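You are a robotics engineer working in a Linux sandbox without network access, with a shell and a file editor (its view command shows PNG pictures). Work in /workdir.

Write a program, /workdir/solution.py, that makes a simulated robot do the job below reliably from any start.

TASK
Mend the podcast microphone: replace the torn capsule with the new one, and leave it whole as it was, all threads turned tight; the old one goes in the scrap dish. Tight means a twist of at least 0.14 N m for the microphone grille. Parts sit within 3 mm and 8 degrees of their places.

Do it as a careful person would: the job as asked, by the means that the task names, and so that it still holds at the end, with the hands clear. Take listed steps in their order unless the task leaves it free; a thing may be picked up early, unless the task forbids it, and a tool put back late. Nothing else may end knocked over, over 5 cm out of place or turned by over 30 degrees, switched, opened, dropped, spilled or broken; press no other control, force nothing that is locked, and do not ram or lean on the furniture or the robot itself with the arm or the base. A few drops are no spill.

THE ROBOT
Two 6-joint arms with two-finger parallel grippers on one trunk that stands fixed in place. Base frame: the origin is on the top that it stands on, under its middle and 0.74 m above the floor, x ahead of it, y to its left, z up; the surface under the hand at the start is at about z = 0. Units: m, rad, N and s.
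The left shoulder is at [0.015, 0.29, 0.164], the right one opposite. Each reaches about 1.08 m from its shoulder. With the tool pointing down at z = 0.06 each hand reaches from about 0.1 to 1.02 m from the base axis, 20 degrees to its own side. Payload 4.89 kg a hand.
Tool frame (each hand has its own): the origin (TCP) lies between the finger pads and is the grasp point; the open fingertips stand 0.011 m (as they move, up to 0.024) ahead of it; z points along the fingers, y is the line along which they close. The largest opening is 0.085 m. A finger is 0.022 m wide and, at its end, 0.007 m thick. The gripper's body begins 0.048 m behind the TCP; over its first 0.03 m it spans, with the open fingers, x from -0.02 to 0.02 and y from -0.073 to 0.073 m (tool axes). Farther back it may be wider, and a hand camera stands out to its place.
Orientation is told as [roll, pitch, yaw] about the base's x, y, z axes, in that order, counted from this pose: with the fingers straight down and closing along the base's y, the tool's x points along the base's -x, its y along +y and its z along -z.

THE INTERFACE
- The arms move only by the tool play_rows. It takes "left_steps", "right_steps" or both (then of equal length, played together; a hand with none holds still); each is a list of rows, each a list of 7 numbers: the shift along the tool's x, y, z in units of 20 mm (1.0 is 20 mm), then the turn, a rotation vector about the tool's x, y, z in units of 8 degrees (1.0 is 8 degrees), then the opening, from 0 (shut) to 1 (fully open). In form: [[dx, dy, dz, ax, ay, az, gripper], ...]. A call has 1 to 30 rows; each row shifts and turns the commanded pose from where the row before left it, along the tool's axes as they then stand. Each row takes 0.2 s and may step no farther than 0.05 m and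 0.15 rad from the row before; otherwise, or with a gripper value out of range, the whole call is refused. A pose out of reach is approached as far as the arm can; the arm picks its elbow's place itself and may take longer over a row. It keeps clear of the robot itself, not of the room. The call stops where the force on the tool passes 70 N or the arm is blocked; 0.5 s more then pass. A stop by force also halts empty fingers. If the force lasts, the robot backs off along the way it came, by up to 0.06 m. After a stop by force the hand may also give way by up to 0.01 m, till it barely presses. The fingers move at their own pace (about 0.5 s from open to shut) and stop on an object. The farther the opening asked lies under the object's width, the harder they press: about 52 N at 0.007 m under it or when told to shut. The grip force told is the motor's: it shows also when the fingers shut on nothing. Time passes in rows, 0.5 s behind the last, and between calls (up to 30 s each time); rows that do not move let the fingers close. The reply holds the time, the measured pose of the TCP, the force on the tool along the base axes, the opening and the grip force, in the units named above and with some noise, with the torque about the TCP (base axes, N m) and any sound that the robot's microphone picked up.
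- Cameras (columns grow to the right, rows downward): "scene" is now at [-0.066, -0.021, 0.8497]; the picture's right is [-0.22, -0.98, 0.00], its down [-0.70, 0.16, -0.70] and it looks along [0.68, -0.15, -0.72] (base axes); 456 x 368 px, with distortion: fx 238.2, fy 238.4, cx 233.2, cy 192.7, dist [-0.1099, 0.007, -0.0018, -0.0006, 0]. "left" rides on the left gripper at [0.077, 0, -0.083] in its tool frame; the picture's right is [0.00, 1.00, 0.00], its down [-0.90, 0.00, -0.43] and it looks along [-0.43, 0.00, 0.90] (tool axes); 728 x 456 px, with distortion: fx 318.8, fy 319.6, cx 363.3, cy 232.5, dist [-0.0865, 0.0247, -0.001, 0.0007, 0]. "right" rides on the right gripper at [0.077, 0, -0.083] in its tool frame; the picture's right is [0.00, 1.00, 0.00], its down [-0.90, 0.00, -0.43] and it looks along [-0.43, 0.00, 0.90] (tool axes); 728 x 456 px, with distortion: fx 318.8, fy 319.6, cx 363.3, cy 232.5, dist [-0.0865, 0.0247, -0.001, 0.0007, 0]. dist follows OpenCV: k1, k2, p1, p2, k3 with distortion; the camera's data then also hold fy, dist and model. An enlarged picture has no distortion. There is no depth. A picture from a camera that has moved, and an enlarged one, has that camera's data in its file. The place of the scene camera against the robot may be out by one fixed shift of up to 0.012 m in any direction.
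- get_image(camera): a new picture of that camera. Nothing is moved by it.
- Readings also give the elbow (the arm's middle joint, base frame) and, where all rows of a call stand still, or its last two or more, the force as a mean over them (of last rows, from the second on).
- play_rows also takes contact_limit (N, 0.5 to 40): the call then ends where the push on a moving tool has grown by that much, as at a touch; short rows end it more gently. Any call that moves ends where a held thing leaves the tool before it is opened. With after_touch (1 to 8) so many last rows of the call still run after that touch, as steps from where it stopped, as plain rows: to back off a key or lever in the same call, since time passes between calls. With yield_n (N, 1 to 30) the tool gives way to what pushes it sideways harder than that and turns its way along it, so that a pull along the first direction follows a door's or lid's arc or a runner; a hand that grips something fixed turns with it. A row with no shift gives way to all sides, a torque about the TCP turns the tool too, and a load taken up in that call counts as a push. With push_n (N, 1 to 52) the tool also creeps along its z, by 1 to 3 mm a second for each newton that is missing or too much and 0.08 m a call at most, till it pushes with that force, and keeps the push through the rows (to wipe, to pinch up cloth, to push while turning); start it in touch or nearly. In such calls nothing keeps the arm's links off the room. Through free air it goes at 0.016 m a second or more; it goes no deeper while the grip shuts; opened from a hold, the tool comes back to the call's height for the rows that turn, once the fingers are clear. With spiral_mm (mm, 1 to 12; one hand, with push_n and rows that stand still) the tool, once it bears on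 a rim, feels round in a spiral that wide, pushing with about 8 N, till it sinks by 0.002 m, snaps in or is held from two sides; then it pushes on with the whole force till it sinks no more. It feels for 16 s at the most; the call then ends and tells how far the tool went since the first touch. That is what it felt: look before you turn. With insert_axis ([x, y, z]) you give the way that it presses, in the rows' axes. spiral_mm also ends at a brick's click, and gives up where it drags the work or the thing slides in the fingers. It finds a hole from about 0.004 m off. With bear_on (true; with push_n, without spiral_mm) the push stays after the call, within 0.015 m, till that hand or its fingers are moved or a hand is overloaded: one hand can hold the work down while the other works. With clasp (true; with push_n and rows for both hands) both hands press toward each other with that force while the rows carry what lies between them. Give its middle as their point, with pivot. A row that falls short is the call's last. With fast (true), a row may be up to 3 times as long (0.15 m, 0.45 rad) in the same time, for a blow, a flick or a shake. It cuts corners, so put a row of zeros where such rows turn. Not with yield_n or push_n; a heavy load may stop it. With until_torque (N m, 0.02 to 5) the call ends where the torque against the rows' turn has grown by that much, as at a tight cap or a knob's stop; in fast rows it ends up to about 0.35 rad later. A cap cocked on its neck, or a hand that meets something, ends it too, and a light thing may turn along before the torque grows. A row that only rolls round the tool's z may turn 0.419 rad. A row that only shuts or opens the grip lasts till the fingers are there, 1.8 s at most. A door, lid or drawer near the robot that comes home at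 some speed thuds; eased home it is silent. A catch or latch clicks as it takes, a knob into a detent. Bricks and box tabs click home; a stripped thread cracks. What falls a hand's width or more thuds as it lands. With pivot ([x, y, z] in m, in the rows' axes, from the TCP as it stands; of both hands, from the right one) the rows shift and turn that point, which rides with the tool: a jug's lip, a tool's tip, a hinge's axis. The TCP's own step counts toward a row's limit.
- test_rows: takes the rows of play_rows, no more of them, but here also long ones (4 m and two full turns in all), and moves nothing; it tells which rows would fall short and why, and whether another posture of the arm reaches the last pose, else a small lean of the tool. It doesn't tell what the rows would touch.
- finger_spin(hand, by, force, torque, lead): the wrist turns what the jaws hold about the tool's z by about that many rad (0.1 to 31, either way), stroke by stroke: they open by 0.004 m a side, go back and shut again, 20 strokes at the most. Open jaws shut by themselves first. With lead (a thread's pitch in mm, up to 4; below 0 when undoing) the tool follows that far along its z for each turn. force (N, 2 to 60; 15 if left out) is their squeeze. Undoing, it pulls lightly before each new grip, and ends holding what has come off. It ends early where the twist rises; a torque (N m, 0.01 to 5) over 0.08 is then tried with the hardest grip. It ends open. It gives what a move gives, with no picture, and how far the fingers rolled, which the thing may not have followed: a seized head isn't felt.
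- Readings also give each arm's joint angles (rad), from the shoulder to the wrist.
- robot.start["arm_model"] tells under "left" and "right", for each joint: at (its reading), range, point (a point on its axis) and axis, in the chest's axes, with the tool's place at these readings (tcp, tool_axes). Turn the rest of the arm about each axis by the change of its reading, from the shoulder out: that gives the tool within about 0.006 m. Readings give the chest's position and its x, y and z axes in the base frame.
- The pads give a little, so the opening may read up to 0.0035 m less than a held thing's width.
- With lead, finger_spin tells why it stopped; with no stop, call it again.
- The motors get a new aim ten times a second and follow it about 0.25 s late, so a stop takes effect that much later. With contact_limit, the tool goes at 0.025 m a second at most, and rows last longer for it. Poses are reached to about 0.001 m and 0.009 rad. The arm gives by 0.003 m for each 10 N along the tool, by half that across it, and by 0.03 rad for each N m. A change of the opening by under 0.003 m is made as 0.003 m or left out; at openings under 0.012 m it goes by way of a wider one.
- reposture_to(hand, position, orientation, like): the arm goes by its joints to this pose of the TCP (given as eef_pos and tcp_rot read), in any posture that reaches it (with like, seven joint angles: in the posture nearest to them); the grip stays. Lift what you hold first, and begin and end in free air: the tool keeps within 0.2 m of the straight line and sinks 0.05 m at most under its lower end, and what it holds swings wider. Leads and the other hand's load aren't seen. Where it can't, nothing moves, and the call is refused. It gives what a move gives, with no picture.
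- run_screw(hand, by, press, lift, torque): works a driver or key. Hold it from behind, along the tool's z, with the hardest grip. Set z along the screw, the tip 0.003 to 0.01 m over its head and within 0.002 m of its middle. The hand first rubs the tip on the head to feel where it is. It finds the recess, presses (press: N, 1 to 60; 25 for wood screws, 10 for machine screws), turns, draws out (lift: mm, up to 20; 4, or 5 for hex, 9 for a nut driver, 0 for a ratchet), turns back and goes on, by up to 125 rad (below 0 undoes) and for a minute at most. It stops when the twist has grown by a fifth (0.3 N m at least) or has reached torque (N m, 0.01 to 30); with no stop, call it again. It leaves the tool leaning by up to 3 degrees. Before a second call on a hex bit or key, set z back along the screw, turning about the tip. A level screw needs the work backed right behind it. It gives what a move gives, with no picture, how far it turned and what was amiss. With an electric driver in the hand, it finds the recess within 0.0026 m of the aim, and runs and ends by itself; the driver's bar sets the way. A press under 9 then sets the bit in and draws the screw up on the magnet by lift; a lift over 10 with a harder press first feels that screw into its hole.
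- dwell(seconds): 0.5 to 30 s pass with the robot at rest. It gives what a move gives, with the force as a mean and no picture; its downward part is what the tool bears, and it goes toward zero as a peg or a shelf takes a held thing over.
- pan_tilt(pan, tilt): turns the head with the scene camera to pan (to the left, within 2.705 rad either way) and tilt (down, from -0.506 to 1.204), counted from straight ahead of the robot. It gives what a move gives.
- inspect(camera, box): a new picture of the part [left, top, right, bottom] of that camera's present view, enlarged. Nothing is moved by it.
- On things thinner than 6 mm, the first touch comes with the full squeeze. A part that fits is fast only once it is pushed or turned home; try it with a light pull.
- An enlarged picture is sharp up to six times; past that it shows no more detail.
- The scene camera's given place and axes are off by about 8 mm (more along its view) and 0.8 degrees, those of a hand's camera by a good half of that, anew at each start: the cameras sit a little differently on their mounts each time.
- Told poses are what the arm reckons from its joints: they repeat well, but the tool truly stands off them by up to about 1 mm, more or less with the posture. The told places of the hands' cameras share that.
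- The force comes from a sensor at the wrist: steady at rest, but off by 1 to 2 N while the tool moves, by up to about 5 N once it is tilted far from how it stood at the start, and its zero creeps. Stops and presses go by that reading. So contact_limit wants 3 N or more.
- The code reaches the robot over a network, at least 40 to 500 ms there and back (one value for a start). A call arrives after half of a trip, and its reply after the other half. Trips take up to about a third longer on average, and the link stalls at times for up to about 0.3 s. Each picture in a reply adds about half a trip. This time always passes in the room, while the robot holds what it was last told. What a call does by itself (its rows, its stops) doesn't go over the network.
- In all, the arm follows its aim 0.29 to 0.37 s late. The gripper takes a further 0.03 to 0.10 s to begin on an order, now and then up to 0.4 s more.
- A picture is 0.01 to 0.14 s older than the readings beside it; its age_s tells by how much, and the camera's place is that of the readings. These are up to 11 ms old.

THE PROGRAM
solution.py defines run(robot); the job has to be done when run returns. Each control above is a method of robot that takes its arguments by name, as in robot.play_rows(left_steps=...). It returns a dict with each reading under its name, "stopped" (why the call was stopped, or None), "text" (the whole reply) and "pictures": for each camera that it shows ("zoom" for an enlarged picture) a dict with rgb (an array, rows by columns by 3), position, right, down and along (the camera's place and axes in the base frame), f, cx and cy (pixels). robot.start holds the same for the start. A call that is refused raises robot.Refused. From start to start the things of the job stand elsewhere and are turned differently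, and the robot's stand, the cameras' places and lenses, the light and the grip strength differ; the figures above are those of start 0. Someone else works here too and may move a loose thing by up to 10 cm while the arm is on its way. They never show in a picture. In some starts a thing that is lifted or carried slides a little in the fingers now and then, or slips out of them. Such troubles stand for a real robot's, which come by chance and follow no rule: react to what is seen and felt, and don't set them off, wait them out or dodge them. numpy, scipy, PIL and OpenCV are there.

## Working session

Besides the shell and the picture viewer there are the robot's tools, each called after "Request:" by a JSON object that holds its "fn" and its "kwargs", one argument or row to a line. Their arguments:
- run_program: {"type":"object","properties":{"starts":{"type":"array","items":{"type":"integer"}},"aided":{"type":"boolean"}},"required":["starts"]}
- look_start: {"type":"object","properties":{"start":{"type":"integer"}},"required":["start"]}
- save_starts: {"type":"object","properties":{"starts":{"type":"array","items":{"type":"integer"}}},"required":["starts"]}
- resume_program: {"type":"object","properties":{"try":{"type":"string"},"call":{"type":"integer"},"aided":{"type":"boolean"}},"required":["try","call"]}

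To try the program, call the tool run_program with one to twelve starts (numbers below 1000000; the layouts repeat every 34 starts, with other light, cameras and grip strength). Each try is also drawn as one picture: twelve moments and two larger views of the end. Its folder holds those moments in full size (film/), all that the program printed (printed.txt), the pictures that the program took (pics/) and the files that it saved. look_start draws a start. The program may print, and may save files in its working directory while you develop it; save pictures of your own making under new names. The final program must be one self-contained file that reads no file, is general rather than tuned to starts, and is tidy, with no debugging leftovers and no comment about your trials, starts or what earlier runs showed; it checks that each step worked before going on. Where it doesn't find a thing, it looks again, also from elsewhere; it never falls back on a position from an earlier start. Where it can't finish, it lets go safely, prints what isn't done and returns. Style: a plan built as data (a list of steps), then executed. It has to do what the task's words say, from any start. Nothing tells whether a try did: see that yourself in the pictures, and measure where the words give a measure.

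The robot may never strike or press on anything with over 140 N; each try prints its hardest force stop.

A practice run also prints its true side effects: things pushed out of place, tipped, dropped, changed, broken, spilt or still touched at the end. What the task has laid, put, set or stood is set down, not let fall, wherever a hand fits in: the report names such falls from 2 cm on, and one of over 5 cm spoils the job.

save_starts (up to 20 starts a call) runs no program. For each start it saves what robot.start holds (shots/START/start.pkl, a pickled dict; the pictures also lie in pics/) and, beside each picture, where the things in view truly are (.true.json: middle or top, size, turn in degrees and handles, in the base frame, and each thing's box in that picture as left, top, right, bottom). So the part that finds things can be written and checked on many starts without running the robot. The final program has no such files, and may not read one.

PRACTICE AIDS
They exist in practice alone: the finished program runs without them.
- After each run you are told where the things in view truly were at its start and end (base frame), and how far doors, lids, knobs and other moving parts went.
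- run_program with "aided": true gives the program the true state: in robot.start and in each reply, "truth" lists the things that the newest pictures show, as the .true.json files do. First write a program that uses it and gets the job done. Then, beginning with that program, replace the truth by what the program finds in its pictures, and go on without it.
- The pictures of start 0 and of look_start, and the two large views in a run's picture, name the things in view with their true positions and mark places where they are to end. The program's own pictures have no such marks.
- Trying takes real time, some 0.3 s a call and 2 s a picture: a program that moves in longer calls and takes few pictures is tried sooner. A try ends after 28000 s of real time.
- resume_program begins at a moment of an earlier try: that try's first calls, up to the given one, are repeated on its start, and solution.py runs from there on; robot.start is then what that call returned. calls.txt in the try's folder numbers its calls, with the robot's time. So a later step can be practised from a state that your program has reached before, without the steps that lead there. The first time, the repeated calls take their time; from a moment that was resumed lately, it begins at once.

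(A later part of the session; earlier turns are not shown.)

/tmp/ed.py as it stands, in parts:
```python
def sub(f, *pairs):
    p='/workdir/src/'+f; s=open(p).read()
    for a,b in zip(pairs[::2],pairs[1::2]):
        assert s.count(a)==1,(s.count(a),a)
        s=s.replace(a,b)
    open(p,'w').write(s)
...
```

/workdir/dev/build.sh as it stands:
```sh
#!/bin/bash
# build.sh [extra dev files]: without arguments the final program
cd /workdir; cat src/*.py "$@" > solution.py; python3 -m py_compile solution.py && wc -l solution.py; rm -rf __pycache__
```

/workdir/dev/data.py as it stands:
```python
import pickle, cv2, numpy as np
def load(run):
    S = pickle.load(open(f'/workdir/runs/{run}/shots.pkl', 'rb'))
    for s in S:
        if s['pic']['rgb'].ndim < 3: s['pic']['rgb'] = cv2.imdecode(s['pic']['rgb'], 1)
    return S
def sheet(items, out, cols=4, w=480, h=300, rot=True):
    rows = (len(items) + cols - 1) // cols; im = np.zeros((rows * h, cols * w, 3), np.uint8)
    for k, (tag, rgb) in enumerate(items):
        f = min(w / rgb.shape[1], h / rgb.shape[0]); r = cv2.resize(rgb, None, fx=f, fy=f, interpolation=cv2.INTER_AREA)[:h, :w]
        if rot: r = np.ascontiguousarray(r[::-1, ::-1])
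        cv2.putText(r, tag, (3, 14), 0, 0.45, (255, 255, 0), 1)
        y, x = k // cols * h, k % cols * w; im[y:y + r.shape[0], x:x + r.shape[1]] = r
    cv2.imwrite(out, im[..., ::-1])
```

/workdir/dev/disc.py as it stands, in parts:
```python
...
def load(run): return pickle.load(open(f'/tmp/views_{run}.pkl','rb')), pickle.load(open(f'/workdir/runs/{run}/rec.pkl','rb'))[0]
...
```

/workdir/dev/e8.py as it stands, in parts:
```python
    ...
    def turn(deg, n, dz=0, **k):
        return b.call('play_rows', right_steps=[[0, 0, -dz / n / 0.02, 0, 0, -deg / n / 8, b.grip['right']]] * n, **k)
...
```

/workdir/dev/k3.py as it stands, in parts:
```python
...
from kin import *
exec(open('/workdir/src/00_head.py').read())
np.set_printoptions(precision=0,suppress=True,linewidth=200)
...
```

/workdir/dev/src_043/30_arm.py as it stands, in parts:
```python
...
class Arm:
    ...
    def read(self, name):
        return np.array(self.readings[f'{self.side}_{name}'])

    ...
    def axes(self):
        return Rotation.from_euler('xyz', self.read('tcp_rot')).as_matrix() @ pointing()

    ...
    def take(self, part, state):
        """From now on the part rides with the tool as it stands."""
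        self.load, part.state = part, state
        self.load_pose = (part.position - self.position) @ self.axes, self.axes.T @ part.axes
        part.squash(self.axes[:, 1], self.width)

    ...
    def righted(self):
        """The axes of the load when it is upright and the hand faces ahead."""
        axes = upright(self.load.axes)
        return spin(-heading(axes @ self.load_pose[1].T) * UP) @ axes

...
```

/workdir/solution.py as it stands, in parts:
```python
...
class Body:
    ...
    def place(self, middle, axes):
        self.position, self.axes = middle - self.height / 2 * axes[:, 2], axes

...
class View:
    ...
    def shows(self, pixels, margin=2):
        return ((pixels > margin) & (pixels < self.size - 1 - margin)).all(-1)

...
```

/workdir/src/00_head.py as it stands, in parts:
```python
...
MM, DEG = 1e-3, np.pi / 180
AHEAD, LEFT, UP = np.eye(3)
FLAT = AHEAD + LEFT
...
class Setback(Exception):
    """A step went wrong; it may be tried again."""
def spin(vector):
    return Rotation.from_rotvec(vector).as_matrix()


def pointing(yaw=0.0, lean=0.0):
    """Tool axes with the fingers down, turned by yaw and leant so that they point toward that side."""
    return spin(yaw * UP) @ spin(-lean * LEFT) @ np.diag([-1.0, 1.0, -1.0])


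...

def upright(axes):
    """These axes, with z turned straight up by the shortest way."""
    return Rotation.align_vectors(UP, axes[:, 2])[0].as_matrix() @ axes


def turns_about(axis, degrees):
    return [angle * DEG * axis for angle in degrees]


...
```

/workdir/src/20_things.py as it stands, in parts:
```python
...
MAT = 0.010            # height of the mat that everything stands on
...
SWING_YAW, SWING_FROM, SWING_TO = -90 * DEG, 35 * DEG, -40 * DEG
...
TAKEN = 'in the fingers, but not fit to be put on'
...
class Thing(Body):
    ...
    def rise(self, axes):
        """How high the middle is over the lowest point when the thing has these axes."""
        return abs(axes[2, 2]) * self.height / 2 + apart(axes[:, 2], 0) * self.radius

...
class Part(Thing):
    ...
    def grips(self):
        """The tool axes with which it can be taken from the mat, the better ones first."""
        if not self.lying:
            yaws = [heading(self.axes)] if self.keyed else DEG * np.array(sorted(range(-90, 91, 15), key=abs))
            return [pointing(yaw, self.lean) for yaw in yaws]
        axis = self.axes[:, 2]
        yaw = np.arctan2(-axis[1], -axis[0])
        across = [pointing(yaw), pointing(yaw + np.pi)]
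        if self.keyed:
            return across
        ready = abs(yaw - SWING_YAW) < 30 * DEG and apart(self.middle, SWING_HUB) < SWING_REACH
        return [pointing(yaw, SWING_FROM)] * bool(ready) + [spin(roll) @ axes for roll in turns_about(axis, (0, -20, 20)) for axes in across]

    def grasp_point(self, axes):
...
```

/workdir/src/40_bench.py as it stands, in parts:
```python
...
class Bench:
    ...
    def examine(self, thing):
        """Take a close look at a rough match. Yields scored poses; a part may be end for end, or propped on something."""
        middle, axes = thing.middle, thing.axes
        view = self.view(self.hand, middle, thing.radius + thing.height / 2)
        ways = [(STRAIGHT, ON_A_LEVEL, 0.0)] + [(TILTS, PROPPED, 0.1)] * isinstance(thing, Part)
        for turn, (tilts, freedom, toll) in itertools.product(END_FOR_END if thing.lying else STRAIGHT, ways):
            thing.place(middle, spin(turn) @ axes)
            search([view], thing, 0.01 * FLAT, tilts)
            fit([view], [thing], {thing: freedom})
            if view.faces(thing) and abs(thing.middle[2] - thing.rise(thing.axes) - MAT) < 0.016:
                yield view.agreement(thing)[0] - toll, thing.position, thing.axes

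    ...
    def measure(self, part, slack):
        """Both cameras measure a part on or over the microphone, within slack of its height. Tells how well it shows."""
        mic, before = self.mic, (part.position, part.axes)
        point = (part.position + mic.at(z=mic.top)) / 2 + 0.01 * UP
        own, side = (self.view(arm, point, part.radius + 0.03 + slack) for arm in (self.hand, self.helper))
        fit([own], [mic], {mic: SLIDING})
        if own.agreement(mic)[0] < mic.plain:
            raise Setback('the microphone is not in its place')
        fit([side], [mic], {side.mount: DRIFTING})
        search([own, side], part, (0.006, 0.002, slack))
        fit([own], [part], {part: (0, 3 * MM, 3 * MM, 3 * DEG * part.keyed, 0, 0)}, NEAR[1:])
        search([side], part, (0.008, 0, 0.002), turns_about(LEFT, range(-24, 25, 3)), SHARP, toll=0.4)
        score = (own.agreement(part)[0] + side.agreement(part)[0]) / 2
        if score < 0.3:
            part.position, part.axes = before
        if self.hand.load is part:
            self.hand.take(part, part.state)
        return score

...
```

```bash
cd /workdir; cat src/45_skills.py src/50_plan.py
```

```text
# ---------------------------------------------------------------- the skills

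ROLL = 2.7             # how far the wrist rolls either way
TIPPING = pointing(115 * DEG, -30 * DEG)      # of the hand at the dish, with the arm well off the table
CARRYING = 0.046       # opening at which the empty foam is firmly held
TIGHT = 0.26           # N m, well over what the grille needs


def survey(bench, mic):
    view = bench.find(mic)
    try:
        bench.calibrate()
        bench.trace_mat(view)
    except Setback:
        mic.state = ASTRAY
        raise


def find_spare(bench, capsule):
    holder = bench.holder
    holder.solids = HOLDER_SHAPE + [Raised(solid, HOLDER_SEAT) for solid in capsule.solids]
    bench.find(holder)
    holder.solids = HOLDER_SHAPE
    capsule.position, capsule.axes, capsule.state = holder.position + HOLDER_SEAT * UP, holder.axes, DOWN


def seek(bench, part):
    """Look for a part: on the microphone or in the dish if it was last there, else where it was taken from, then anywhere."""
    hand, mic, dish = bench.hand, bench.mic, bench.dish
    if apart(part.position, mic.position) < 0.04:
        part.position, part.axes, part.state = mic.seat_of(part) + 0.025 * UP, mic.axes, ON
        hand.opening = FULL_OPENING
        bench.hover(mic.position, pointing())
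        bench.watch()
        if bench.measure(part, 0.03) > part.plain:
            return
    if part.name == 'torn capsule' and apart(part.position, dish.position) < dish.radius:
        floor = dish.position * FLAT + DISH_FLOOR * UP
        bench.travel(floor + 0.11 * UP, TIPPING)
        view = bench.view(hand, floor, 0.06)
        _, lying, turns = part.stances()[0]
        part.place(floor + 0.006 * UP, lying)
        if bench.confirm(view, part, 0.035, turns):
            part.state = SCRAPPED
            return
    if part.rest:
        (part.position, part.axes), part.state, part.rest = part.rest, DOWN, None
    else:
        part.state = ASTRAY
        bench.find(part)


def grasp(bench, part, axes, squeeze):
    """Go down over the part and close the fingers on it."""
    hand = bench.hand
    hand.opening = part.opening
    hand.go(part.grasp_point(axes), axes, step=0.005, contact_limit=8)
    bench.mic.strip(part)
    hand.grip(squeeze)
    if not hand.gripping() or abs(hand.width - 2 * part.radius) > 0.008:
        raise Setback(f'the fingers have missed the {part.name}')


def reach_for(bench, part, axes):
    """Hover over a part on the microphone, with the part's pose known."""
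    bench.hand.opening = part.opening
    if part in bench.mic.stack:
        bench.sight_mic(axes)
        part.position, part.axes = bench.mic.seat_of(part), bench.mic.axes
    else:
        bench.hover(part.position, axes)


def lift_clear(bench, part, slack=0.01):
    """Raise a part that has come free, and see that it hangs over the microphone."""
    hand, mic = bench.hand, bench.mic
    hand.take(part, TAKEN)
    bench.let_go()
    hand.go(hand.aim[0] + (mic.top + 0.01 + slack - part.position[2]) * UP, step=0.012, rest=1)
    bench.watch()
    bench.measure(part, slack)
    if part.position[2] < mic.top:
        raise Setback(f'the {part.name} is not clear of the microphone')


def pull_off(bench, foam):
    """Squeezed foam clings to the grille and slides in the fingers; it is off when the squeeze fades."""
    hand, axes = bench.hand, pointing(foam.yaw)
    reach_for(bench, foam, axes)
    bench.steady()
    grasp(bench, foam, axes, 0.053)
    for height in [0.021] * 2 + [0.01] * 6:
        hand.shift(height, step=0.0055)
        if hand.read('gripper_force') < 4:
            break
    hand.shift(0.01, step=0.0055)
    hand.grip(CARRYING)
    foam.position = hand.position - (foam.hold + SLIDE / 2) * UP
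    lift_clear(bench, foam, SLIDE / 2 + 0.005)


def unscrew(bench, grille):
    hand = bench.hand
    reach_for(bench, grille, pointing())
    hand.roll_to(-ROLL)
    hand.tare()
    grasp(bench, grille, hand.aim[1], grille.squeeze)
    for stroke in range(9):
        if not hand.finds_fast(6):
            break
        if stroke:
            hand.grip(grille.opening)
            hand.roll_to(-ROLL)
            hand.grip(grille.squeeze)
        hand.roll_to(ROLL, pitch=PITCH)
    else:
        raise Setback('the grille does not come off')
    grille.position = hand.position - grille.hold * UP
    lift_clear(bench, grille)
    hand.roll_to(hand.wrist(pointing()))


def lift_off(bench, screen):
    reach_for(bench, screen, pointing())
    grasp(bench, screen, pointing(), screen.squeeze)
    lift_clear(bench, screen)


def unplug(bench, capsule):
    hand = bench.hand
    reach_for(bench, capsule, pointing())
    bench.steady()
    reach_for(bench, capsule, pointing())
    hand.tare()
    grasp(bench, capsule, pointing(heading(capsule.axes)), capsule.squeeze)
    hand.take(capsule, HELD)
    for pull in range(16):
        if (hand.strain(0.004) > -3 and pull > 1) or hand.push < -60:
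            break
    if hand.push < -3:
        hand.leave(ON)
        raise Setback(f'the {capsule.name} does not come out')
    hand.shift(0.015)
    bench.let_go()


def release(bench, part):
    """Open the fingers and rise. A part may cling to a pad, so first a gap has to show on both of its sides."""
    hand = bench.hand
    hand.leave(DOWN)
    hand.grip(min(part.opening + 0.01, FULL_OPENING))
    for _ in range(4):
        bench.confirm(bench.view(hand, part.middle, part.height), part, 0.016)
        aside = (part.middle - hand.position) @ hand.axes[:, 1]
        if abs(aside) < hand.width / 2 - part.radius - 0.003:
            break
        hand.go(hand.aim[0] + np.copysign(0.006, aside) * hand.aim[1][:, 1], rest=4)
    hand.go(hand.aim[0] + 0.07 * UP, rest=1)


def park(bench, part):
    """Set the part down on a free spot of the mat."""
    hand = bench.hand
    axes, bay = hand.resting()
    spot = bench.free_spot(part, bay)
    for _ in range(3):
        bench.make_way(spot)
        bench.hover(*hand.pose_for(spot, axes))
        bench.review()
        before, spot = spot, bench.free_spot(part, bay)
        if apart(before, spot) < 0.025:
            break
    foot = spot + part.rise(axes) * UP - part.height / 2 * axes[:, 2]
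    bench.travel(*hand.pose_for(foot + 0.03 * UP, axes))
    if hand.lower(foot[2], 3) > 0.009:
        raise Setback(f'something is in the way of the {part.name}')
    axes = part.axes if part.lying else upright(part.axes)
    part.place(part.middle * FLAT + (MAT + part.rise(axes)) * UP, axes)
    release(bench, part)
    if not bench.confirm(bench.view(hand, part.middle, part.height), part):
        raise Setback(f'the {part.name} is not where it was put')


def pick_up(bench, part, state=HELD):
    """Take a part from the mat. If it has fallen against another, that one is taken away first."""
    hand = bench.hand
    hand.opening = part.opening
    bench.make_way(part.position)
    axes = pointing() if part.lying else part.grips()[0]
    bench.hover(part.grasp_point(axes) - 0.06 * axes[:, 2], axes)
    bench.review()
    if part.lying and part.name == 'new capsule':
        raise Setback('the new capsule has fallen over')

    def gap(axes, things=bench.standing(part)):
        return clearance(part.grasp_point(axes), axes, part.opening, things)

    axes = max((axes for axes in part.grips() if abs(hand.wrist(axes)) < ROLL), key=gap)
    for other in bench.standing(part) if part.lying else []:
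        if isinstance(other, Part) and not other.keyed and not other.lying and gap(axes, [other]) < 0.002:
            return pick_up(bench, other, TAKEN)
    bench.make_way(part.position)
    bench.hover(part.grasp_point(axes) - 0.06 * axes[:, 2], axes)
    bench.travel(part.grasp_point(axes) - 0.06 * axes[:, 2], axes)
    view = bench.view(hand, part.middle - 0.005 * UP, part.height)
    if not bench.confirm(view, part):
        raise Setback(f'the {part.name} is not where it was')
    if part.name == 'new capsule':
        bench.holder.position = part.position - HOLDER_SEAT * UP
        bench.bearing(view, bench.holder, HOLDER_SHAPE)
        part.axes = bench.holder.axes
        axes = part.grips()[0]
    part.rest = part.position, part.axes
    grasp(bench, part, axes, part.squeeze)
    hand.take(part, TAKEN if part.lying and not part.keyed else state)
    hand.go(hand.aim[0] + 0.02 * UP, step=0.01)


def scrap(bench, capsule):
    """Lay the capsule in the dish. The hand leans, so that the capsule has not far to tip."""
    hand, dish, axes = bench.hand, bench.dish, TIPPING
    offset = axes @ ((capsule.middle - hand.position) @ hand.axes)
    for _ in range(4):
        place = dish.position
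        bench.make_way(place)
        bench.hover(place - offset, axes)
        if not bench.confirm(bench.view(hand, place, 0.09), dish):
            bench.find(dish)
        elif apart(place, dish.position) < 0.01:
            break
    else:
        raise Setback('the dish does not stay in its place')
    floor = dish.position * FLAT + DISH_FLOOR * UP
    bench.travel(floor + 0.05 * UP - offset, axes)
    for _ in range(2):
        hand.move(floor - offset, step=0.005, contact_limit=3)
        if capsule.middle[2] < DISH_FLOOR + 0.026:
            break
    else:
        raise Setback('something is in the way in the dish')
    hand.leave(ASTRAY)
    hand.grip(0.038)
    hand.go(hand.aim[0] - 0.02 * axes[:, 2] + 0.02 * UP)


def hold_over(bench, part, gap, aside=0.0):
    hand, mic = bench.hand, bench.mic
    hand.settle(*hand.pose_for(mic.at(z=mic.top + gap) + aside, mic.axes if part.keyed else hand.righted()), step=0.02)


def line_up(bench, part):
    """Bring the held part straight over the microphone's top."""
    hand, mic = bench.hand, bench.mic
    bench.sight_mic(hand.pose_for(part.position, hand.righted())[1])
    bench.watch()
    for gap in (SLIDE, 0.006, 0.006, 0.006):
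        hold_over(bench, part, gap)
        if bench.measure(part, gap - 0.003) < part.plain:
            raise Setback(f'the {part.name} does not show as it should in the fingers')
        if gap < 0.01 and apart(part.position, mic.position) < 1.2 * MM and part.tilt < 4 * DEG:
            return hold_over(bench, part, 0.004)
    raise Setback(f'the {part.name} does not line up')


def set_on(bench, part, leeway):
    """Lower the held part onto the microphone, to within the leeway of its seat."""
    line_up(bench, part)
    if bench.hand.lower(bench.mic.seat_of(part)[2], 4) > leeway:
        raise Setback(f'the {part.name} does not go on')


def off_seat(bench, part):
    """Let go of the part, and tell how far the cameras see it from its seat."""
    hand, mic = bench.hand, bench.mic
    hand.grip(part.opening)
    hand.go(hand.aim[0] - 0.02 * hand.aim[1][:, 2])
    hand.settle(mic.seat_of(part) + (part.height + 0.05) * UP, pointing())
    part.position, part.axes = mic.seat_of(part) + 0.01 * UP, mic.axes
    if bench.measure(part, 0.015) < part.plain or part.tilt > 5 * DEG:
        raise Setback(f'the {part.name} does not sit straight')
    return np.linalg.norm(part.position - mic.seat_of(part))


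def sign_off(bench, part, miss):
    if miss > 0.002:
        raise Setback(f'the {part.name} sits {miss / MM:.1f} mm from its place')
    bench.mic.dress(bench.mic.stack + [part])
    part.state = FITTED


def plug_in(bench, capsule):
    """Feel the plug into its slot, press it till it snaps in, and try it with a light pull."""
    hand, seat = bench.hand, bench.mic.seat_of(capsule)[2]
    line_up(bench, capsule)
    hand.tare()
    for way in (0, AHEAD, -AHEAD, LEFT, -LEFT):
        hold_over(bench, capsule, 0.003, 1.5 * MM * way)
        if hand.lower(seat, 5) > 0.005:
            hand.wiggle(10)
        if capsule.position[2] < seat + 0.005:
            break
        hand.shift(0.006)
    else:
        raise Setback('the plug does not find its slot')
    for _ in range(16):
        if hand.strain(-0.003) > 48 or 'snap' in str(hand.readings.get('heard')):
            break
    hand.relax()
    if not hand.finds_fast(3):
        raise Setback('the new capsule has not snapped in')
    hand.leave(ON)
    sign_off(bench, capsule, off_seat(bench, capsule))


def put_on(bench, screen):
    set_on(bench, screen, 0.005)
    bench.hand.leave(ON)
    sign_off(bench, screen, off_seat(bench, screen))


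def screw_on(bench, grille):
    hand = bench.hand
    set_on(bench, grille, 0.008)
    hand.leave(ON)
    centre = bench.mic.seat_of(grille) + (grille.hold + 0.002) * UP

    def regrip():
        hand.grip(grille.opening)
        hand.roll_to(ROLL)
        hand.settle(centre, pointing(heading(hand.aim[1])))
        hand.tare()
        hand.grip(0.041)

    for _ in range(10):
        regrip()
        hand.shift(-0.005, step=0.002, contact_limit=4)
        if hand.roll_to(-ROLL, pitch=PITCH, step=0.3, until_torque=0.1):
            regrip()
            if any(not hand.roll(-0.05, rest=2) and hand.twist > TIGHT for _ in range(20)):
                break
    else:
        raise Setback('the grille does not get tight')
    sign_off(bench, grille, off_seat(bench, grille))


def slide_on(bench, foam):
    """Foam goes on straight only from a light grip; once well on, it is let go and pushed home from the top."""
    hand, mic = bench.hand, bench.mic
    line_up(bench, foam)
    hand.leave(ON)
    hand.shift(-0.04, step=0.005, contact_limit=14)
    miss = off_seat(bench, foam)
    if miss > 0.002:
        hand.grip(0.022)
        hand.move(mic.at(z=mic.seat_of(foam)[2] + foam.height + 0.018), step=0.005, contact_limit=10)
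        miss = off_seat(bench, foam)
    sign_off(bench, foam, miss)


def recover(bench, thing):
    """Get the hands free after a setback; what is still in the fingers stays there."""
    hand = bench.hand
    if hand.load and not hand.gripping():
        hand.grip(max(hand.opening - 0.004, 0))
        if not hand.gripping():
            hand.leave(ASTRAY)
    if hand.load and hand.shift(0.02, step=0.003, contact_limit=8):
        hand.leave(ASTRAY)
    if hand.load and not hand.load.keyed:
        hand.load.state = TAKEN
        hand.grip(min(hand.opening, CARRYING))
    if not hand.load:
        hand.grip(min(max(hand.width + 0.014, hand.opening), FULL_OPENING))
        if isinstance(thing, Part) and thing not in bench.mic.stack:
            thing.state = ASTRAY
    hand.move(hand.aim[0] * FLAT + max(hand.aim[0][2], bench.safe_height(), 0.26) * UP, step=0.02)
    bench.let_go()


def withdraw(bench):
    """Set down what the hand still holds, and take both hands away."""
    hand = bench.hand
    if hand.load:
        with suppress(Setback):
            bench.hover(bench.free_spot(hand.load, hand.load.bay), pointing())
        hand.lower(MAT - 0.02, 3)
        hand.leave(DOWN)
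        hand.grip(min(hand.width + 0.014, FULL_OPENING))
    hand.move(hand.aim[0] * FLAT + LOOKOUT * UP)
    bench.stand_by()


# ---------------------------------------------------------------- the plan

# A step brings a thing into its goal state; ways names the skill that goes on from each other state.
Step = namedtuple('Step', 'text thing goal ways')

LOOSE = {ASTRAY: seek, DOWN: pick_up, TAKEN: park}

PLAN = [
    Step('find the microphone', 'microphone', DOWN, {ASTRAY: survey}),
    Step('find the scrap dish', 'dish', DOWN, {ASTRAY: Bench.find}),
    Step('find the new capsule', 'new capsule', DOWN, {ASTRAY: find_spare}),
    Step('take off the foam', 'foam', DOWN, {ON: pull_off, **LOOSE}),
    Step('take off the grille', 'grille', DOWN, {ON: unscrew, **LOOSE}),
    Step('take off the pop screen', 'pop screen', DOWN, {ON: lift_off, **LOOSE}),
    Step('scrap the torn capsule', 'torn capsule', SCRAPPED, {ON: unplug, HELD: scrap, **LOOSE}),
    Step('plug in the new capsule', 'new capsule', FITTED, {HELD: plug_in, ON: unplug, **LOOSE}),
    Step('put on the pop screen', 'pop screen', FITTED, {HELD: put_on, ON: lift_off, **LOOSE}),
    Step('screw on the grille', 'grille', FITTED, {HELD: screw_on, ON: unscrew, **LOOSE}),
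    Step('put on the foam', 'foam', FITTED, {HELD: slide_on, ON: pull_off, **LOOSE}),
]
MOST_SKILLS, MOST_SETBACKS = 30, 10          # in one step, before the job is given up


def carry_out(bench, step, errors):
    """Work on the step's thing, or first on what the hand holds. Tells whether the goal was reached."""
    setbacks = 0
    for _ in range(MOST_SKILLS):
        if bench.things[step.thing].state == step.goal or setbacks == MOST_SETBACKS:
            break
        thing = bench.hand.load or bench.things[step.thing]
        try:
            step.ways[thing.state](bench, thing)
        except errors as setback:
            setbacks += 1
            print(f'Setback in the step "{step.text}": {setback}.')
            with suppress(*errors):
                recover(bench, thing)
    return bench.things[step.thing].state == step.goal


def run(robot):
    bench, errors = Bench(robot), (Setback, robot.Refused)
    left_over = list(itertools.dropwhile(lambda step: carry_out(bench, step, errors), PLAN))
    with suppress(*errors):
        withdraw(bench)
    print('Not done: ' + '; '.join(step.text for step in left_over) + '.' if left_over else 'The microphone is mended.')
```

```bash
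cd /workdir; ls; ls tries 2>/dev/null | tail -20; cat dev/ov.py; cat dev/replay.py | head -80; cat dev/rec.py
```

```text
dev
pics
runs
shots
solution.py
src
start0
"""ov.py RUN ids... [-c cols] [-w width]: sheet of overlays -> /tmp/s.png"""
import sys; sys.path.insert(0,'/workdir/dev')
from data import *
a=sys.argv[1:]; opt={'-c':4,'-w':480}
for k in opt:
    if k in a: i=a.index(k); opt[k]=int(a[i+1]); del a[i:i+2]
items=[]
for x in a:
    if 'start' in x: OV=pickle.load(open(f'/tmp/ov_{x}.pkl','rb')); continue
    ids=range(int(x.split('-')[0]),min(int(x.split('-')[-1])+1,len(OV)))
    items+=[(OV[i][0],cv2.imdecode(OV[i][1],1)) for i in ids]
sheet(items,'/tmp/s.png',cols=opt['-c'],w=opt['-w'],h=opt['-w']*456//728+1)
"""replay.py RUN [cur]: replays a recorded try with logging into /tmp/log_RUN.txt; overlays in /tmp/ov_RUN.pkl"""
import sys, pickle, cv2, numpy as np, glob, time, builtins
run=sys.argv[1]; cur='cur' in sys.argv[2:]
start,calls=pickle.load(open(f'/workdir/runs/{run}/rec.pkl','rb'))
src=''.join(open(f).read() for f in sorted(glob.glob('/workdir/src/*.py'))) if cur else open(f'/workdir/runs/{run}/solution.py').read().split('# ---- dev wrapper')[0]
old=open(f'/workdir/runs/{run}/solution.py').read().split('# ---- dev wrapper')[0]
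if cur and '# ---- experiment' in old: src+='\n'+old[old.index('# ---- experiment'):]
LOG=open(f'/tmp/log_{run}.txt','w'); np.set_printoptions(precision=1,suppress=True,linewidth=220,floatmode='fixed')
def log(*a): builtins.print(*a,file=LOG)
G={'print':lambda *a: log('!!',*a)}; exec(compile(src,'sol','exec'),G)
NAME={'torn capsule':'torn capsule','new capsule':'new capsule','pop screen':'inner pop screen','grille':'microphone grille','foam':'foam windscreen','microphone':'podcast microphone','dish':'scrap dish'}
truth={}; OV=[]; last=[start]
class End(BaseException): pass
class Robot:
    class Refused(Exception): pass
    def __init__(s): s.start=start; s.i=0
    def __getattr__(s,name):
        def call(**k):
            if s.i>=len(calls): raise End
            n,kk,r=calls[s.i]; s.i+=1
            if n!=name: log('DIVERGED',s.i,n,name); raise End
            if isinstance(r,str): log('REFUSED',r); raise s.Refused(r)
            r=dict(r); r['pictures']={c:{**p,'rgb':cv2.imdecode(p['rgb'],1)} for c,p in r['pictures'].items()}
            for t in r.get('truth') or []:
                if 'centre' in t: truth[t['name']]=t
            if name=='play_rows':
                h='left' if 'left_steps' in k else 'right'; last[0]=r
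                log(f"   . #{s.i} t{r['time']} {h[0]} n{len(k[h+'_steps'])}",r[h+'_eef_pos'],r[h+'_tcp_rot'],'F',r.get(h+'_mean force',r[h+'_contact_force']),'Tz',r[h+'_torque'][2],'w',r[h+'_gripper_width'],'g',r[h+'_gripper_force'],r.get('heard') or '',(r['stopped'] or '')[11:75])
            return r
        return call
def err(b):
    t=truth.get(NAME.get(getattr(b,'name',''),''))
    if not t: return str(b.position*1e3)
    c=b.middle if b.name!='microphone' else b.position+[0,0,0.064]
    return f"err {(c-t['centre'])*1e3} yaw {G['heading'](b.axes)/G['DEG']:.1f}/{t['yaw']-90:.0f} tilt {b.tilt/G['DEG']:.1f}/{t['tilt']}"
def draw(view,bodies,tag):
    im=(255*(view.rgb/255.)**0.7).astype(np.uint8)
    for b in bodies:
        l,n=view.outline(b,5)
        for u,v in view.project(l@b.axes.T+b.position):
            if abs(u)<5000 and abs(v)<5000: cv2.circle(im,(int(round(u*16)),int(round(v*16))),18,(0,255,0),-1,cv2.LINE_AA,4)
    OV.append((f'{len(OV)} {tag}',cv2.imencode('.jpg',im)[1])); return len(OV)-1
fit0=G['fit']
def fit(views,bodies,freedom,*a,**k):
    fit0(views,bodies,freedom,*a,**k); who=sys._getframe(1).f_code.co_name; who=sys._getframe(2).f_code.co_name if who=='seen' else who
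    if who=='measure': return
    ids=[draw(v,bodies,who+' '+getattr(bodies[-1],'name','')) for v in views]
    log(f'  > {who} ov{ids}',' | '.join(f"{getattr(b,'name','?')} ag {[round(float(v.agreement(b)[0]),2) for v in views]} {err(b)}" for b in bodies),*[f'mount {m.position*1e3}' for m in freedom if not m.solids])
G['fit']=fit
VIEWS=[]; view0=G['Bench'].view
def view(bench,arm,*a,**k):
    v=view0(bench,arm,*a,**k); import copy
    st=[]; f=sys._getframe(1)
    while f and f.f_code.co_name!='carry_out':
        if f.f_code.co_name not in('g','<genexpr>','<listcomp>'): st.append(f.f_code.co_name)
        f=f.f_back
    VIEWS.append(dict(who=st,side=arm.side,pic=dict(rgb=cv2.imencode('.png',v.rgb)[1],position=v.origin,right=v.axes[0],down=v.axes[1],along=v.axes[2],f=v.f,cx=v.middle[0],cy=v.middle[1]),
        mount=(arm.mount.position.copy(),arm.mount.axes.copy()),arms={x.side:(x.position,x.axes,x.width) for x in (bench.hand,bench.helper)},
        things={n:(t.position.copy(),t.axes.copy(),t.state) for n,t in bench.things.items()},stack=[p.name for p in bench.mic.stack],truth=copy.deepcopy(truth),ov=len(OV)))
    LAST[:]=LAST[-1:]+[v]; return v
G['Bench'].view=view
measure0=G['Bench'].measure; LAST=[]
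def measure(bench,part,*a,**k):
    r=measure0(bench,part,*a,**k); vs=LAST[-2:]
    log(f'  > measure ov{[draw(v,[bench.mic,part],part.name) for v in vs]} mic {err(bench.mic)[4:22]} | {part.name} {r:.2f} {[round(float(v.agreement(part)[0]),2) for v in vs]} {err(part)}'); return r
G['Bench'].measure=measure
def wrap(f):
    def g(bench,thing):
        t=time.process_time(); log(f'== {f.__name__} {thing.name} t{last[0]["time"]}'); return f(bench,thing)
    return g
for k in G['LOOSE']: G['LOOSE'][k]=wrap(G['LOOSE'][k])
for st in G['PLAN']:
    for k in st.ways: st.ways[k]=wrap(st.ways[k])
t0=time.time()
try: G['run'](Robot())
except End: log('END OF RECORD')
except Exception:
    import traceback; log(traceback.format_exc())
log('cpu',round(time.time()-t0)); LOG.close(); pickle.dump(VIEWS,open(f'/tmp/views_{run}.pkl','wb')); pickle.dump(OV,open(f'/tmp/ov_{run}.pkl','wb'))


# ---- dev wrapper
import pickle, traceback
class Recorder:
    def __init__(s, robot): s.robot, s.start, s.Refused, s.calls = robot, robot.start, robot.Refused, []
    def __getattr__(s, name):
        def call(**k):
            try: r = getattr(s.robot, name)(**k)
            except s.Refused as e:
                s.calls.append((name, k, str(e))); raise
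            q = dict(r); q['pictures'] = {c: {**p, 'rgb': cv2.imencode('.png', p['rgb'])[1]} for c, p in (r.get('pictures') or {}).items()}
            s.calls.append((name, k, q)); return r
        return call
real_run = run
def run(robot):
    rec = Recorder(robot)
    try: real_run(rec)
    except Exception: print(traceback.format_exc()[-900:])
    finally: pickle.dump((robot.start, rec.calls), open('rec.pkl', 'wb'))
```

```bash
cd /workdir; ls runs | tail -12; ls /tmp/log_044* /tmp/ov_044* 2>&1; grep -v '^   \.' /tmp/log_044_start121.txt | cut -c1-200 | head -50
```

```text
041_start65
042_start65
043_start104
043_start110
043_start121
043_start133
043_start58
043_start59
044_start121
045_start104
046_start133
047_start59
/tmp/log_044_start121.txt
/tmp/ov_044_start121.pkl
== seek grille t582.2
  > discover ov[0] grille ag [0.45] err [-90.5  93.8   9.0] yaw -0.0/-201 tilt 0.0/90
  > examine ov[1] grille ag [0.2] err [-92.7  95.4   9.0] yaw -0.0/-201 tilt 0.0/90
  > examine ov[2] grille ag [0.39] err [-80.7  99.3   8.4] yaw 0.0/-201 tilt 30.5/90
  > discover ov[3] grille ag [0.44] err [1.6 0.6 0.0] yaw 162.7/-201 tilt 90.0/90
  > examine ov[4] grille ag [0.81] err [1.8 0.4 0.0] yaw 159.2/-201 tilt 90.0/90
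  > examine ov[5] grille ag [0.76] err [ 2.3 -0.1 -1.1] yaw 159.1/-201 tilt 88.6/90
  > examine ov[6] grille ag [0.38] err [ 2.8 -0.5  0.0] yaw -16.8/-201 tilt 90.0/90
  > examine ov[7] grille ag [0.42] err [-0.4  0.9 -4.1] yaw -16.9/-201 tilt 67.6/90
== pick_up grille t587.1
  > confirm ov[8] grille ag [0.59] err [ 1.2 -1.0  0.0] yaw 158.4/-201 tilt 90.0/90
  > confirm ov[9] microphone ag [0.87] err [ 0.8 -0.4  0.0] yaw 3.1/1 tilt 0.0/0
  > confirm ov[10] dish ag [0.83] err [ 0.3 -1.0 -0.0] yaw 0.4/0 tilt 0.0/0
  > confirm ov[11] grille ag [0.79] err [ 1.7 -0.8  0.0] yaw 159.2/-201 tilt 90.0/90
== park grille t616.4
  > confirm ov[12] grille ag [0.73] err [ 1.3 -1.0  0.2] yaw 90.5/-270 tilt 90.4/90
  > confirm ov[13] grille ag [0.78] err [ 1.8 -0.3  0.2] yaw 90.5/-270 tilt 90.4/90
== pick_up grille t633.0
  > confirm ov[14] grille ag [0.62] err [ 1.8 -0.5  0.2] yaw 90.6/-270 tilt 90.4/90
  > confirm ov[15] dish ag [0.74] err [-0.7  2.3 -0.0] yaw -0.5/0 tilt 0.0/0
  > confirm ov[16] grille ag [0.3] err [ 1.4 65.7  0.2] yaw 91.5/-269 tilt 90.4/90
!! Setback in the step "get": the grille is not where it was.
== seek grille t650.6
== pick_up grille t650.6
  > confirm ov[17] grille ag [0.06] err [ 185.6 -163.7    0.0] yaw 158.1/-269 tilt 90.0/90
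  > discover ov[18] grille ag [0.37] err [ 113.5 -107.5    9.0] yaw 0.0/-269 tilt 0.0/90
  > examine ov[19] grille ag [0.21] err [ 112.1 -105.5    9.0] yaw -0.0/-269 tilt 0.0/90
  > examine ov[20] grille ag [0.32] err [ 124.1 -103.9    7.2] yaw -0.3/-269 tilt 30.4/90
  > discover ov[21] grille ag [0.44] err [152.1 -93.7   0.0] yaw -74.1/-269 tilt 90.0/90
  > confirm ov[22] microphone ag [0.88] err [ 0.6 -0.3  0.0] yaw 3.1/1 tilt 0.0/0
  > confirm ov[23] dish ag [0.82] err [-0.0 -3.2 -0.0] yaw 0.2/0 tilt 0.0/0
  > confirm ov[24] grille ag [0.12] err [ 178.8 -165.0    0.0] yaw 160.3/-269 tilt 90.0/90
!! Setback in the step "get": the grille is not where it was.
== seek grille t674.5
  > discover ov[25] grille ag [0.47] err [ 92.0 -59.4   9.0] yaw 0.0/-269 tilt 0.0/90
  > examine ov[26] grille ag [0.2] err [ 90.9 -50.8   9.0] yaw 0.0/-269 tilt 0.0/90
  > examine ov[27] grille ag [0.37] err [100.2 -53.0   8.1] yaw 0.0/-269 tilt 28.9/90
  > discover ov[28] grille ag [0.57] err [ 0.7 -1.2  0.0] yaw 91.4/-269 tilt 90.0/90
  > examine ov[29] grille ag [0.76] err [ 2.0 -0.4  0.0] yaw 90.6/-269 tilt 90.0/90
  > examine ov[30] grille ag [0.77] err [ 2.1 -0.6  1.2] yaw 91.4/-269 tilt 89.3/90
  > examine ov[31] grille ag [0.54] err [ 2.1 -0.5  0.0] yaw -89.0/-269 tilt 90.0/90
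  > examine ov[32] grille ag [0.64] err [ 1.9 -0.0 -5.5] yaw -88.7/-269 tilt 89.8/90
== pick_up grille t682.2
  > confirm ov[33] grille ag [0.62] err [ 2.1 -0.6  0.0] yaw 90.9/-269 tilt 90.0/90
  > confirm ov[34] foam ag [0.84] err [ 2.1 -1.1 -0.0] yaw 60.1/60 tilt 0.0/0
  > confirm ov[35] dish ag [0.7] err [ 1.0  0.9 -0.0] yaw 0.2/0 tilt 0.0/0
  > confirm ov[36] grille ag [0.81] err [2.1 0.2 0.0] yaw 91.0/-269 tilt 90.0/90
== park grille t712.0
  > confirm ov[37] grille ag [0.86] err [ 1.5 -1.6 -0.0] yaw 90.1/-263 tilt 0.0/0
  > confirm ov[38] grille ag [0.84] err [ 2.2 -1.7 -0.0] yaw 90.1/-263 tilt 0.0/0
```

```bash
cd /workdir; grep -n 'ov\[14\]\|ov\[16\]' /tmp/log_044_start121.txt | cut -c1-80; awk '/== pick_up grille t633/,/== seek grille t650/' /tmp/log_044_start121.txt | cut -c1-200; python3 dev/ov.py 044_start121 13 14 16 28 -c 2 -w 600; cat runs/044_start121/printed.txt | tail -5; ls runs/044_start121
```

```text
42:  > confirm ov[14] grille ag [0.62] err [ 1.8 -0.5  0.2] yaw 90.6/-270 tilt 9
48:  > confirm ov[16] grille ag [0.3] err [ 1.4 65.7  0.2] yaw 91.5/-269 tilt 90
== pick_up grille t633.0
   . #32 t636.5 r n12 [0.4498, 0.1402, 0.2286] [0.002, 0.002, -0.005] F [-0.2, -0.6, -0.2] Tz -0.04 w 0.0624 g 0.1  
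   . #33 t637.7 r n2 [0.4499, 0.1406, 0.228] [0.002, 0.002, 0.003] F [0.3, -0.7, -0.4] Tz -0.02 w 0.0624 g 0.0  
  > confirm ov[14] grille ag [0.62] err [ 1.8 -0.5  0.2] yaw 90.6/-270 tilt 90.4/90
  > confirm ov[15] dish ag [0.74] err [-0.7  2.3 -0.0] yaw -0.5/0 tilt 0.0/0
   . #35 t642.1 r n16 [0.4494, 0.1818, 0.2282] [-0.005, -0.611, -1.55] F [-0.1, -1.5, 0.7] Tz -0.01 w 0.0624 g 0.1  
   . #36 t643.2 r n2 [0.4494, 0.1818, 0.2282] [0.005, -0.612, -1.564] F [-0.4, -1.7, -0.1] Tz 0.02 w 0.0624 g 0.1  
   . #37 t645.2 r n6 [0.4498, 0.1818, 0.0931] [0.005, -0.612, -1.564] F [-0.7, -1.8, 1.2] Tz 0.06 w 0.0624 g 0.1  
   . #38 t646.4 r n2 [0.4488, 0.1819, 0.0929] [0.005, -0.611, -1.564] F [-0.2, -1.9, 0.4] Tz 0.02 w 0.0624 g 0.0  
  > confirm ov[16] grille ag [0.3] err [ 1.4 65.7  0.2] yaw 91.5/-269 tilt 90.4/90
!! Setback in the step "get": the grille is not where it was.
   . #40 t648.0 r n1 [0.4489, 0.1819, 0.0927] [-0.002, -0.611, -1.56] F [-0.38, -1.94, 0.51] Tz 0.0 w 0.0764 g 0.1  
   . #41 t650.6 r n9 [0.4488, 0.1822, 0.2597] [0.0, -0.609, -1.56] F [0.1, -1.4, -0.4] Tz -0.04 w 0.0764 g 0.0  
== seek grille t650.6
Setback in the step "get": the grille is not where it was.
Setback in the step "get": the grille is not where it was.
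True 162 [('microphone grille', [0.446, 0.12, 0.062], 0)] [0.4481 0.1193 0.0745]
calls.txt
film
film.png
pics
printed.txt
rec.pkl
solution.py
```

View /tmp/s.png

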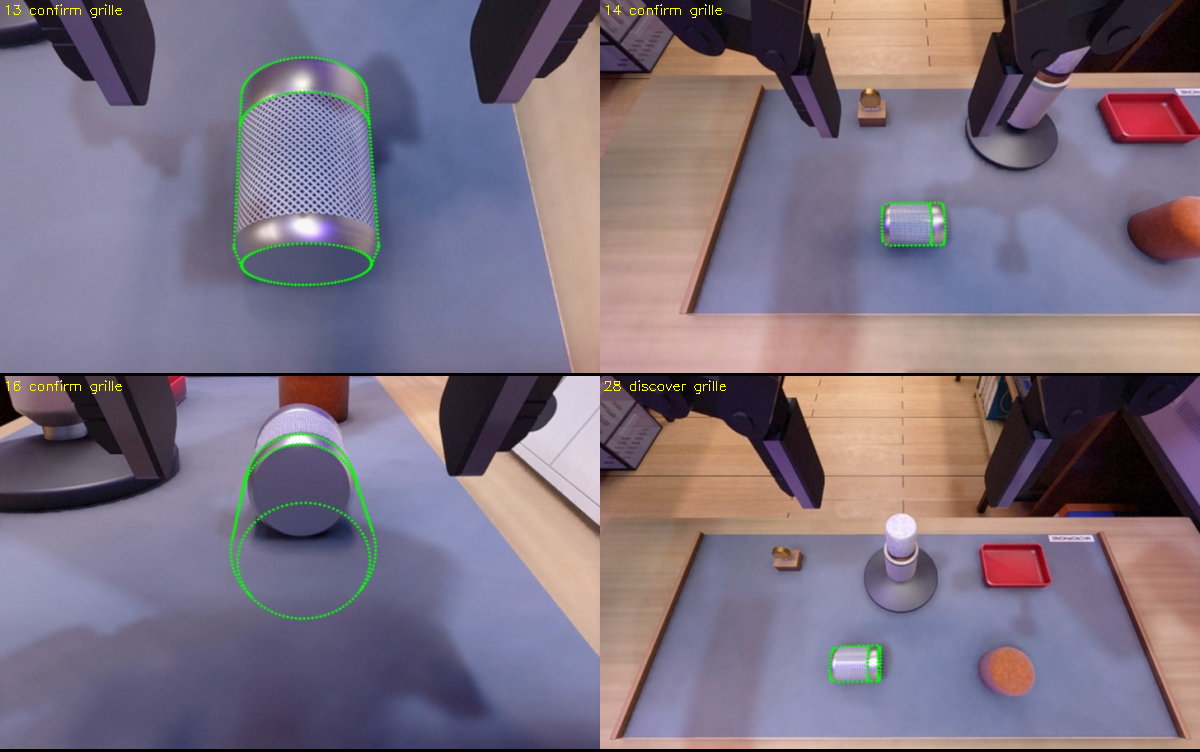

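```bash
cd /workdir; cat dev/ed.py; cp -r src dev/src_047; python3 - <<'E'
exec(open('/workdir/dev/ed.py').read())
sub('00_head.py', '''def upright(axes):
    """These axes, with z turned straight up by the shortest way."""
    return Rotation.align_vectors(UP, axes[:, 2])[0].as_matrix() @ axes
''', '''def aligned(axes, way):
    """These axes, with z brought into this direction by the smallest turn."""
    return Rotation.align_vectors(way, axes[:, 2])[0].as_matrix() @ axes
''')
sub('30_arm.py', 'axes = upright(self.load.axes)', 'axes = aligned(self.load.axes, UP)')
sub('45_skills.py', '''    axes = part.axes if part.lying else upright(part.axes)
    part.place(part.middle * FLAT + (MAT + part.rise(axes)) * UP, axes)
''', '''    axes = part.axes if part.lying else aligned(part.axes, UP)
    part.place(part.middle * FLAT + (MAT + part.rise(axes)) * UP, axes)
    part.rest = None
''', '''    """Go down over the part and close the fingers on it."""
''', '''    """Go down over the part and close the fingers on it; their flat pads set it square."""
''', '''        raise Setback(f'the fingers have missed the {part.name}')
''', '''        raise Setback(f'the fingers have missed the {part.name}')
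    across, axis = hand.axes[:, 1], part.axes[:, 2]
    part.place(part.middle, aligned(part.axes, axis - (axis @ across) * across))
''', "hand.take(part, TAKEN if part.lying and not part.keyed else state)", "hand.take(part, TAKEN if part.tilt > 10 * DEG and not part.keyed else state)",
'''    """Look for a part: on the microphone or in the dish if it was last there, else where it was taken from, then anywhere."""
''', '''    """Look for a part: on the microphone or in the dish if it was last there, where it was taken from, or anywhere."""
''')
sub('20_things.py', '''        return [pointing(yaw, SWING_FROM)] * bool(ready) + [spin(roll) @ axes for roll in turns_about(axis, (0, -20, 20)) for axes in across]
''', '''        rolled = [spin(roll) @ axes for roll in turns_about(axis, (0, -20, 20)) for axes in across]
        return [pointing(yaw, SWING_FROM)] * bool(ready) + rolled
''')
sub('40_bench.py', '''"""Both cameras measure a part on or over the microphone, within slack of its height. Tells how well it shows."""''',
'''"""Both cameras measure a part over the microphone, within slack of its height. Tells how well it shows."""''',
'''"""Take a close look at a rough match. Yields scored poses; a part may be end for end, or propped on something."""''',
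'''"""Take a close look at a rough match and yield scored poses; a part may be end for end, or propped up."""''')
E
grep -n upright src/*; dev/build.sh; awk 'length>120{print FILENAME": "FNR": "length}' src/*; python3 -m pyflakes solution.py 2>&1 | head; cat dev/fake.py | head -40
```

```text
def sub(f, *pairs):
    p='/workdir/src/'+f; s=open(p).read()
    for a,b in zip(pairs[::2],pairs[1::2]):
        assert s.count(a)==1,(s.count(a),a)
        s=s.replace(a,b)
    open(p,'w').write(s)
def between(f,a,b,new):
    p='/workdir/src/'+f; s=open(p).read()
    assert s.count(a)==1,(s.count(a),a)
    i=s.index(a); j=s.index(b,i+len(a)) if b else len(s)
    open(p,'w').write(s[:i]+new+s[j:])
src/30_arm.py:222:        """The axes of the load when it is upright and the hand faces ahead."""
src/30_arm.py:227:        """The axes that the load is set down with, and the bay for that: upright, swung up or laid ready for it."""
1411 solution.py
python3.13: No module named pyflakes
# dry test: kinematic fake robot with a constant picture, to catch crashes
import pickle, numpy as np
from scipy.spatial.transform import Rotation as R
exec(open('/workdir/solution.py').read().split('# ---- dev wrapper')[0])
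class Fake:
    class Refused(Exception): pass
    def __init__(s):
        s.start=pickle.load(open('/workdir/shots/4/start.pkl','rb')); s.r={k:v for k,v in s.start.items() if k!='pictures'}; s.n=0
    def play_rows(s,**k):
        h='left' if 'left_steps' in k else 'right'; p=np.array(s.r[h+'_eef_pos']); A=R.from_euler('xyz',s.r[h+'_tcp_rot']).as_matrix()@pointing()
        assert 1<=len(k[h+'_steps'])<=30
        for row in k[h+'_steps']:
            row=np.array(row); assert np.linalg.norm(row[:3])*.02<=.05
            t=np.linalg.norm(row[3:6])*8*DEG; assert t<=.15 or (t<=.419 and np.abs(row[3:5]).max()<1e-5),row
            p=p+A@row[:3]*.02; A=A@spin(row[3:6]*8*DEG)
        s.r[h+'_eef_pos']=p.tolist(); s.r[h+'_tcp_rot']=R.from_matrix(A@pointing().T).as_euler('xyz').tolist(); s.r[h+'_gripper_width']=row[6]*.085; s.n+=1
        return dict(s.r)
    def inspect(s,camera,box): return {'pictures':{'zoom':s.start['pictures'][camera]}}
f=Fake(); PATIENCE=2; run(f); print(f.n)
```

```bash
cd /workdir; dev/build.sh dev/rec.py
```

```text
1431 solution.py
```

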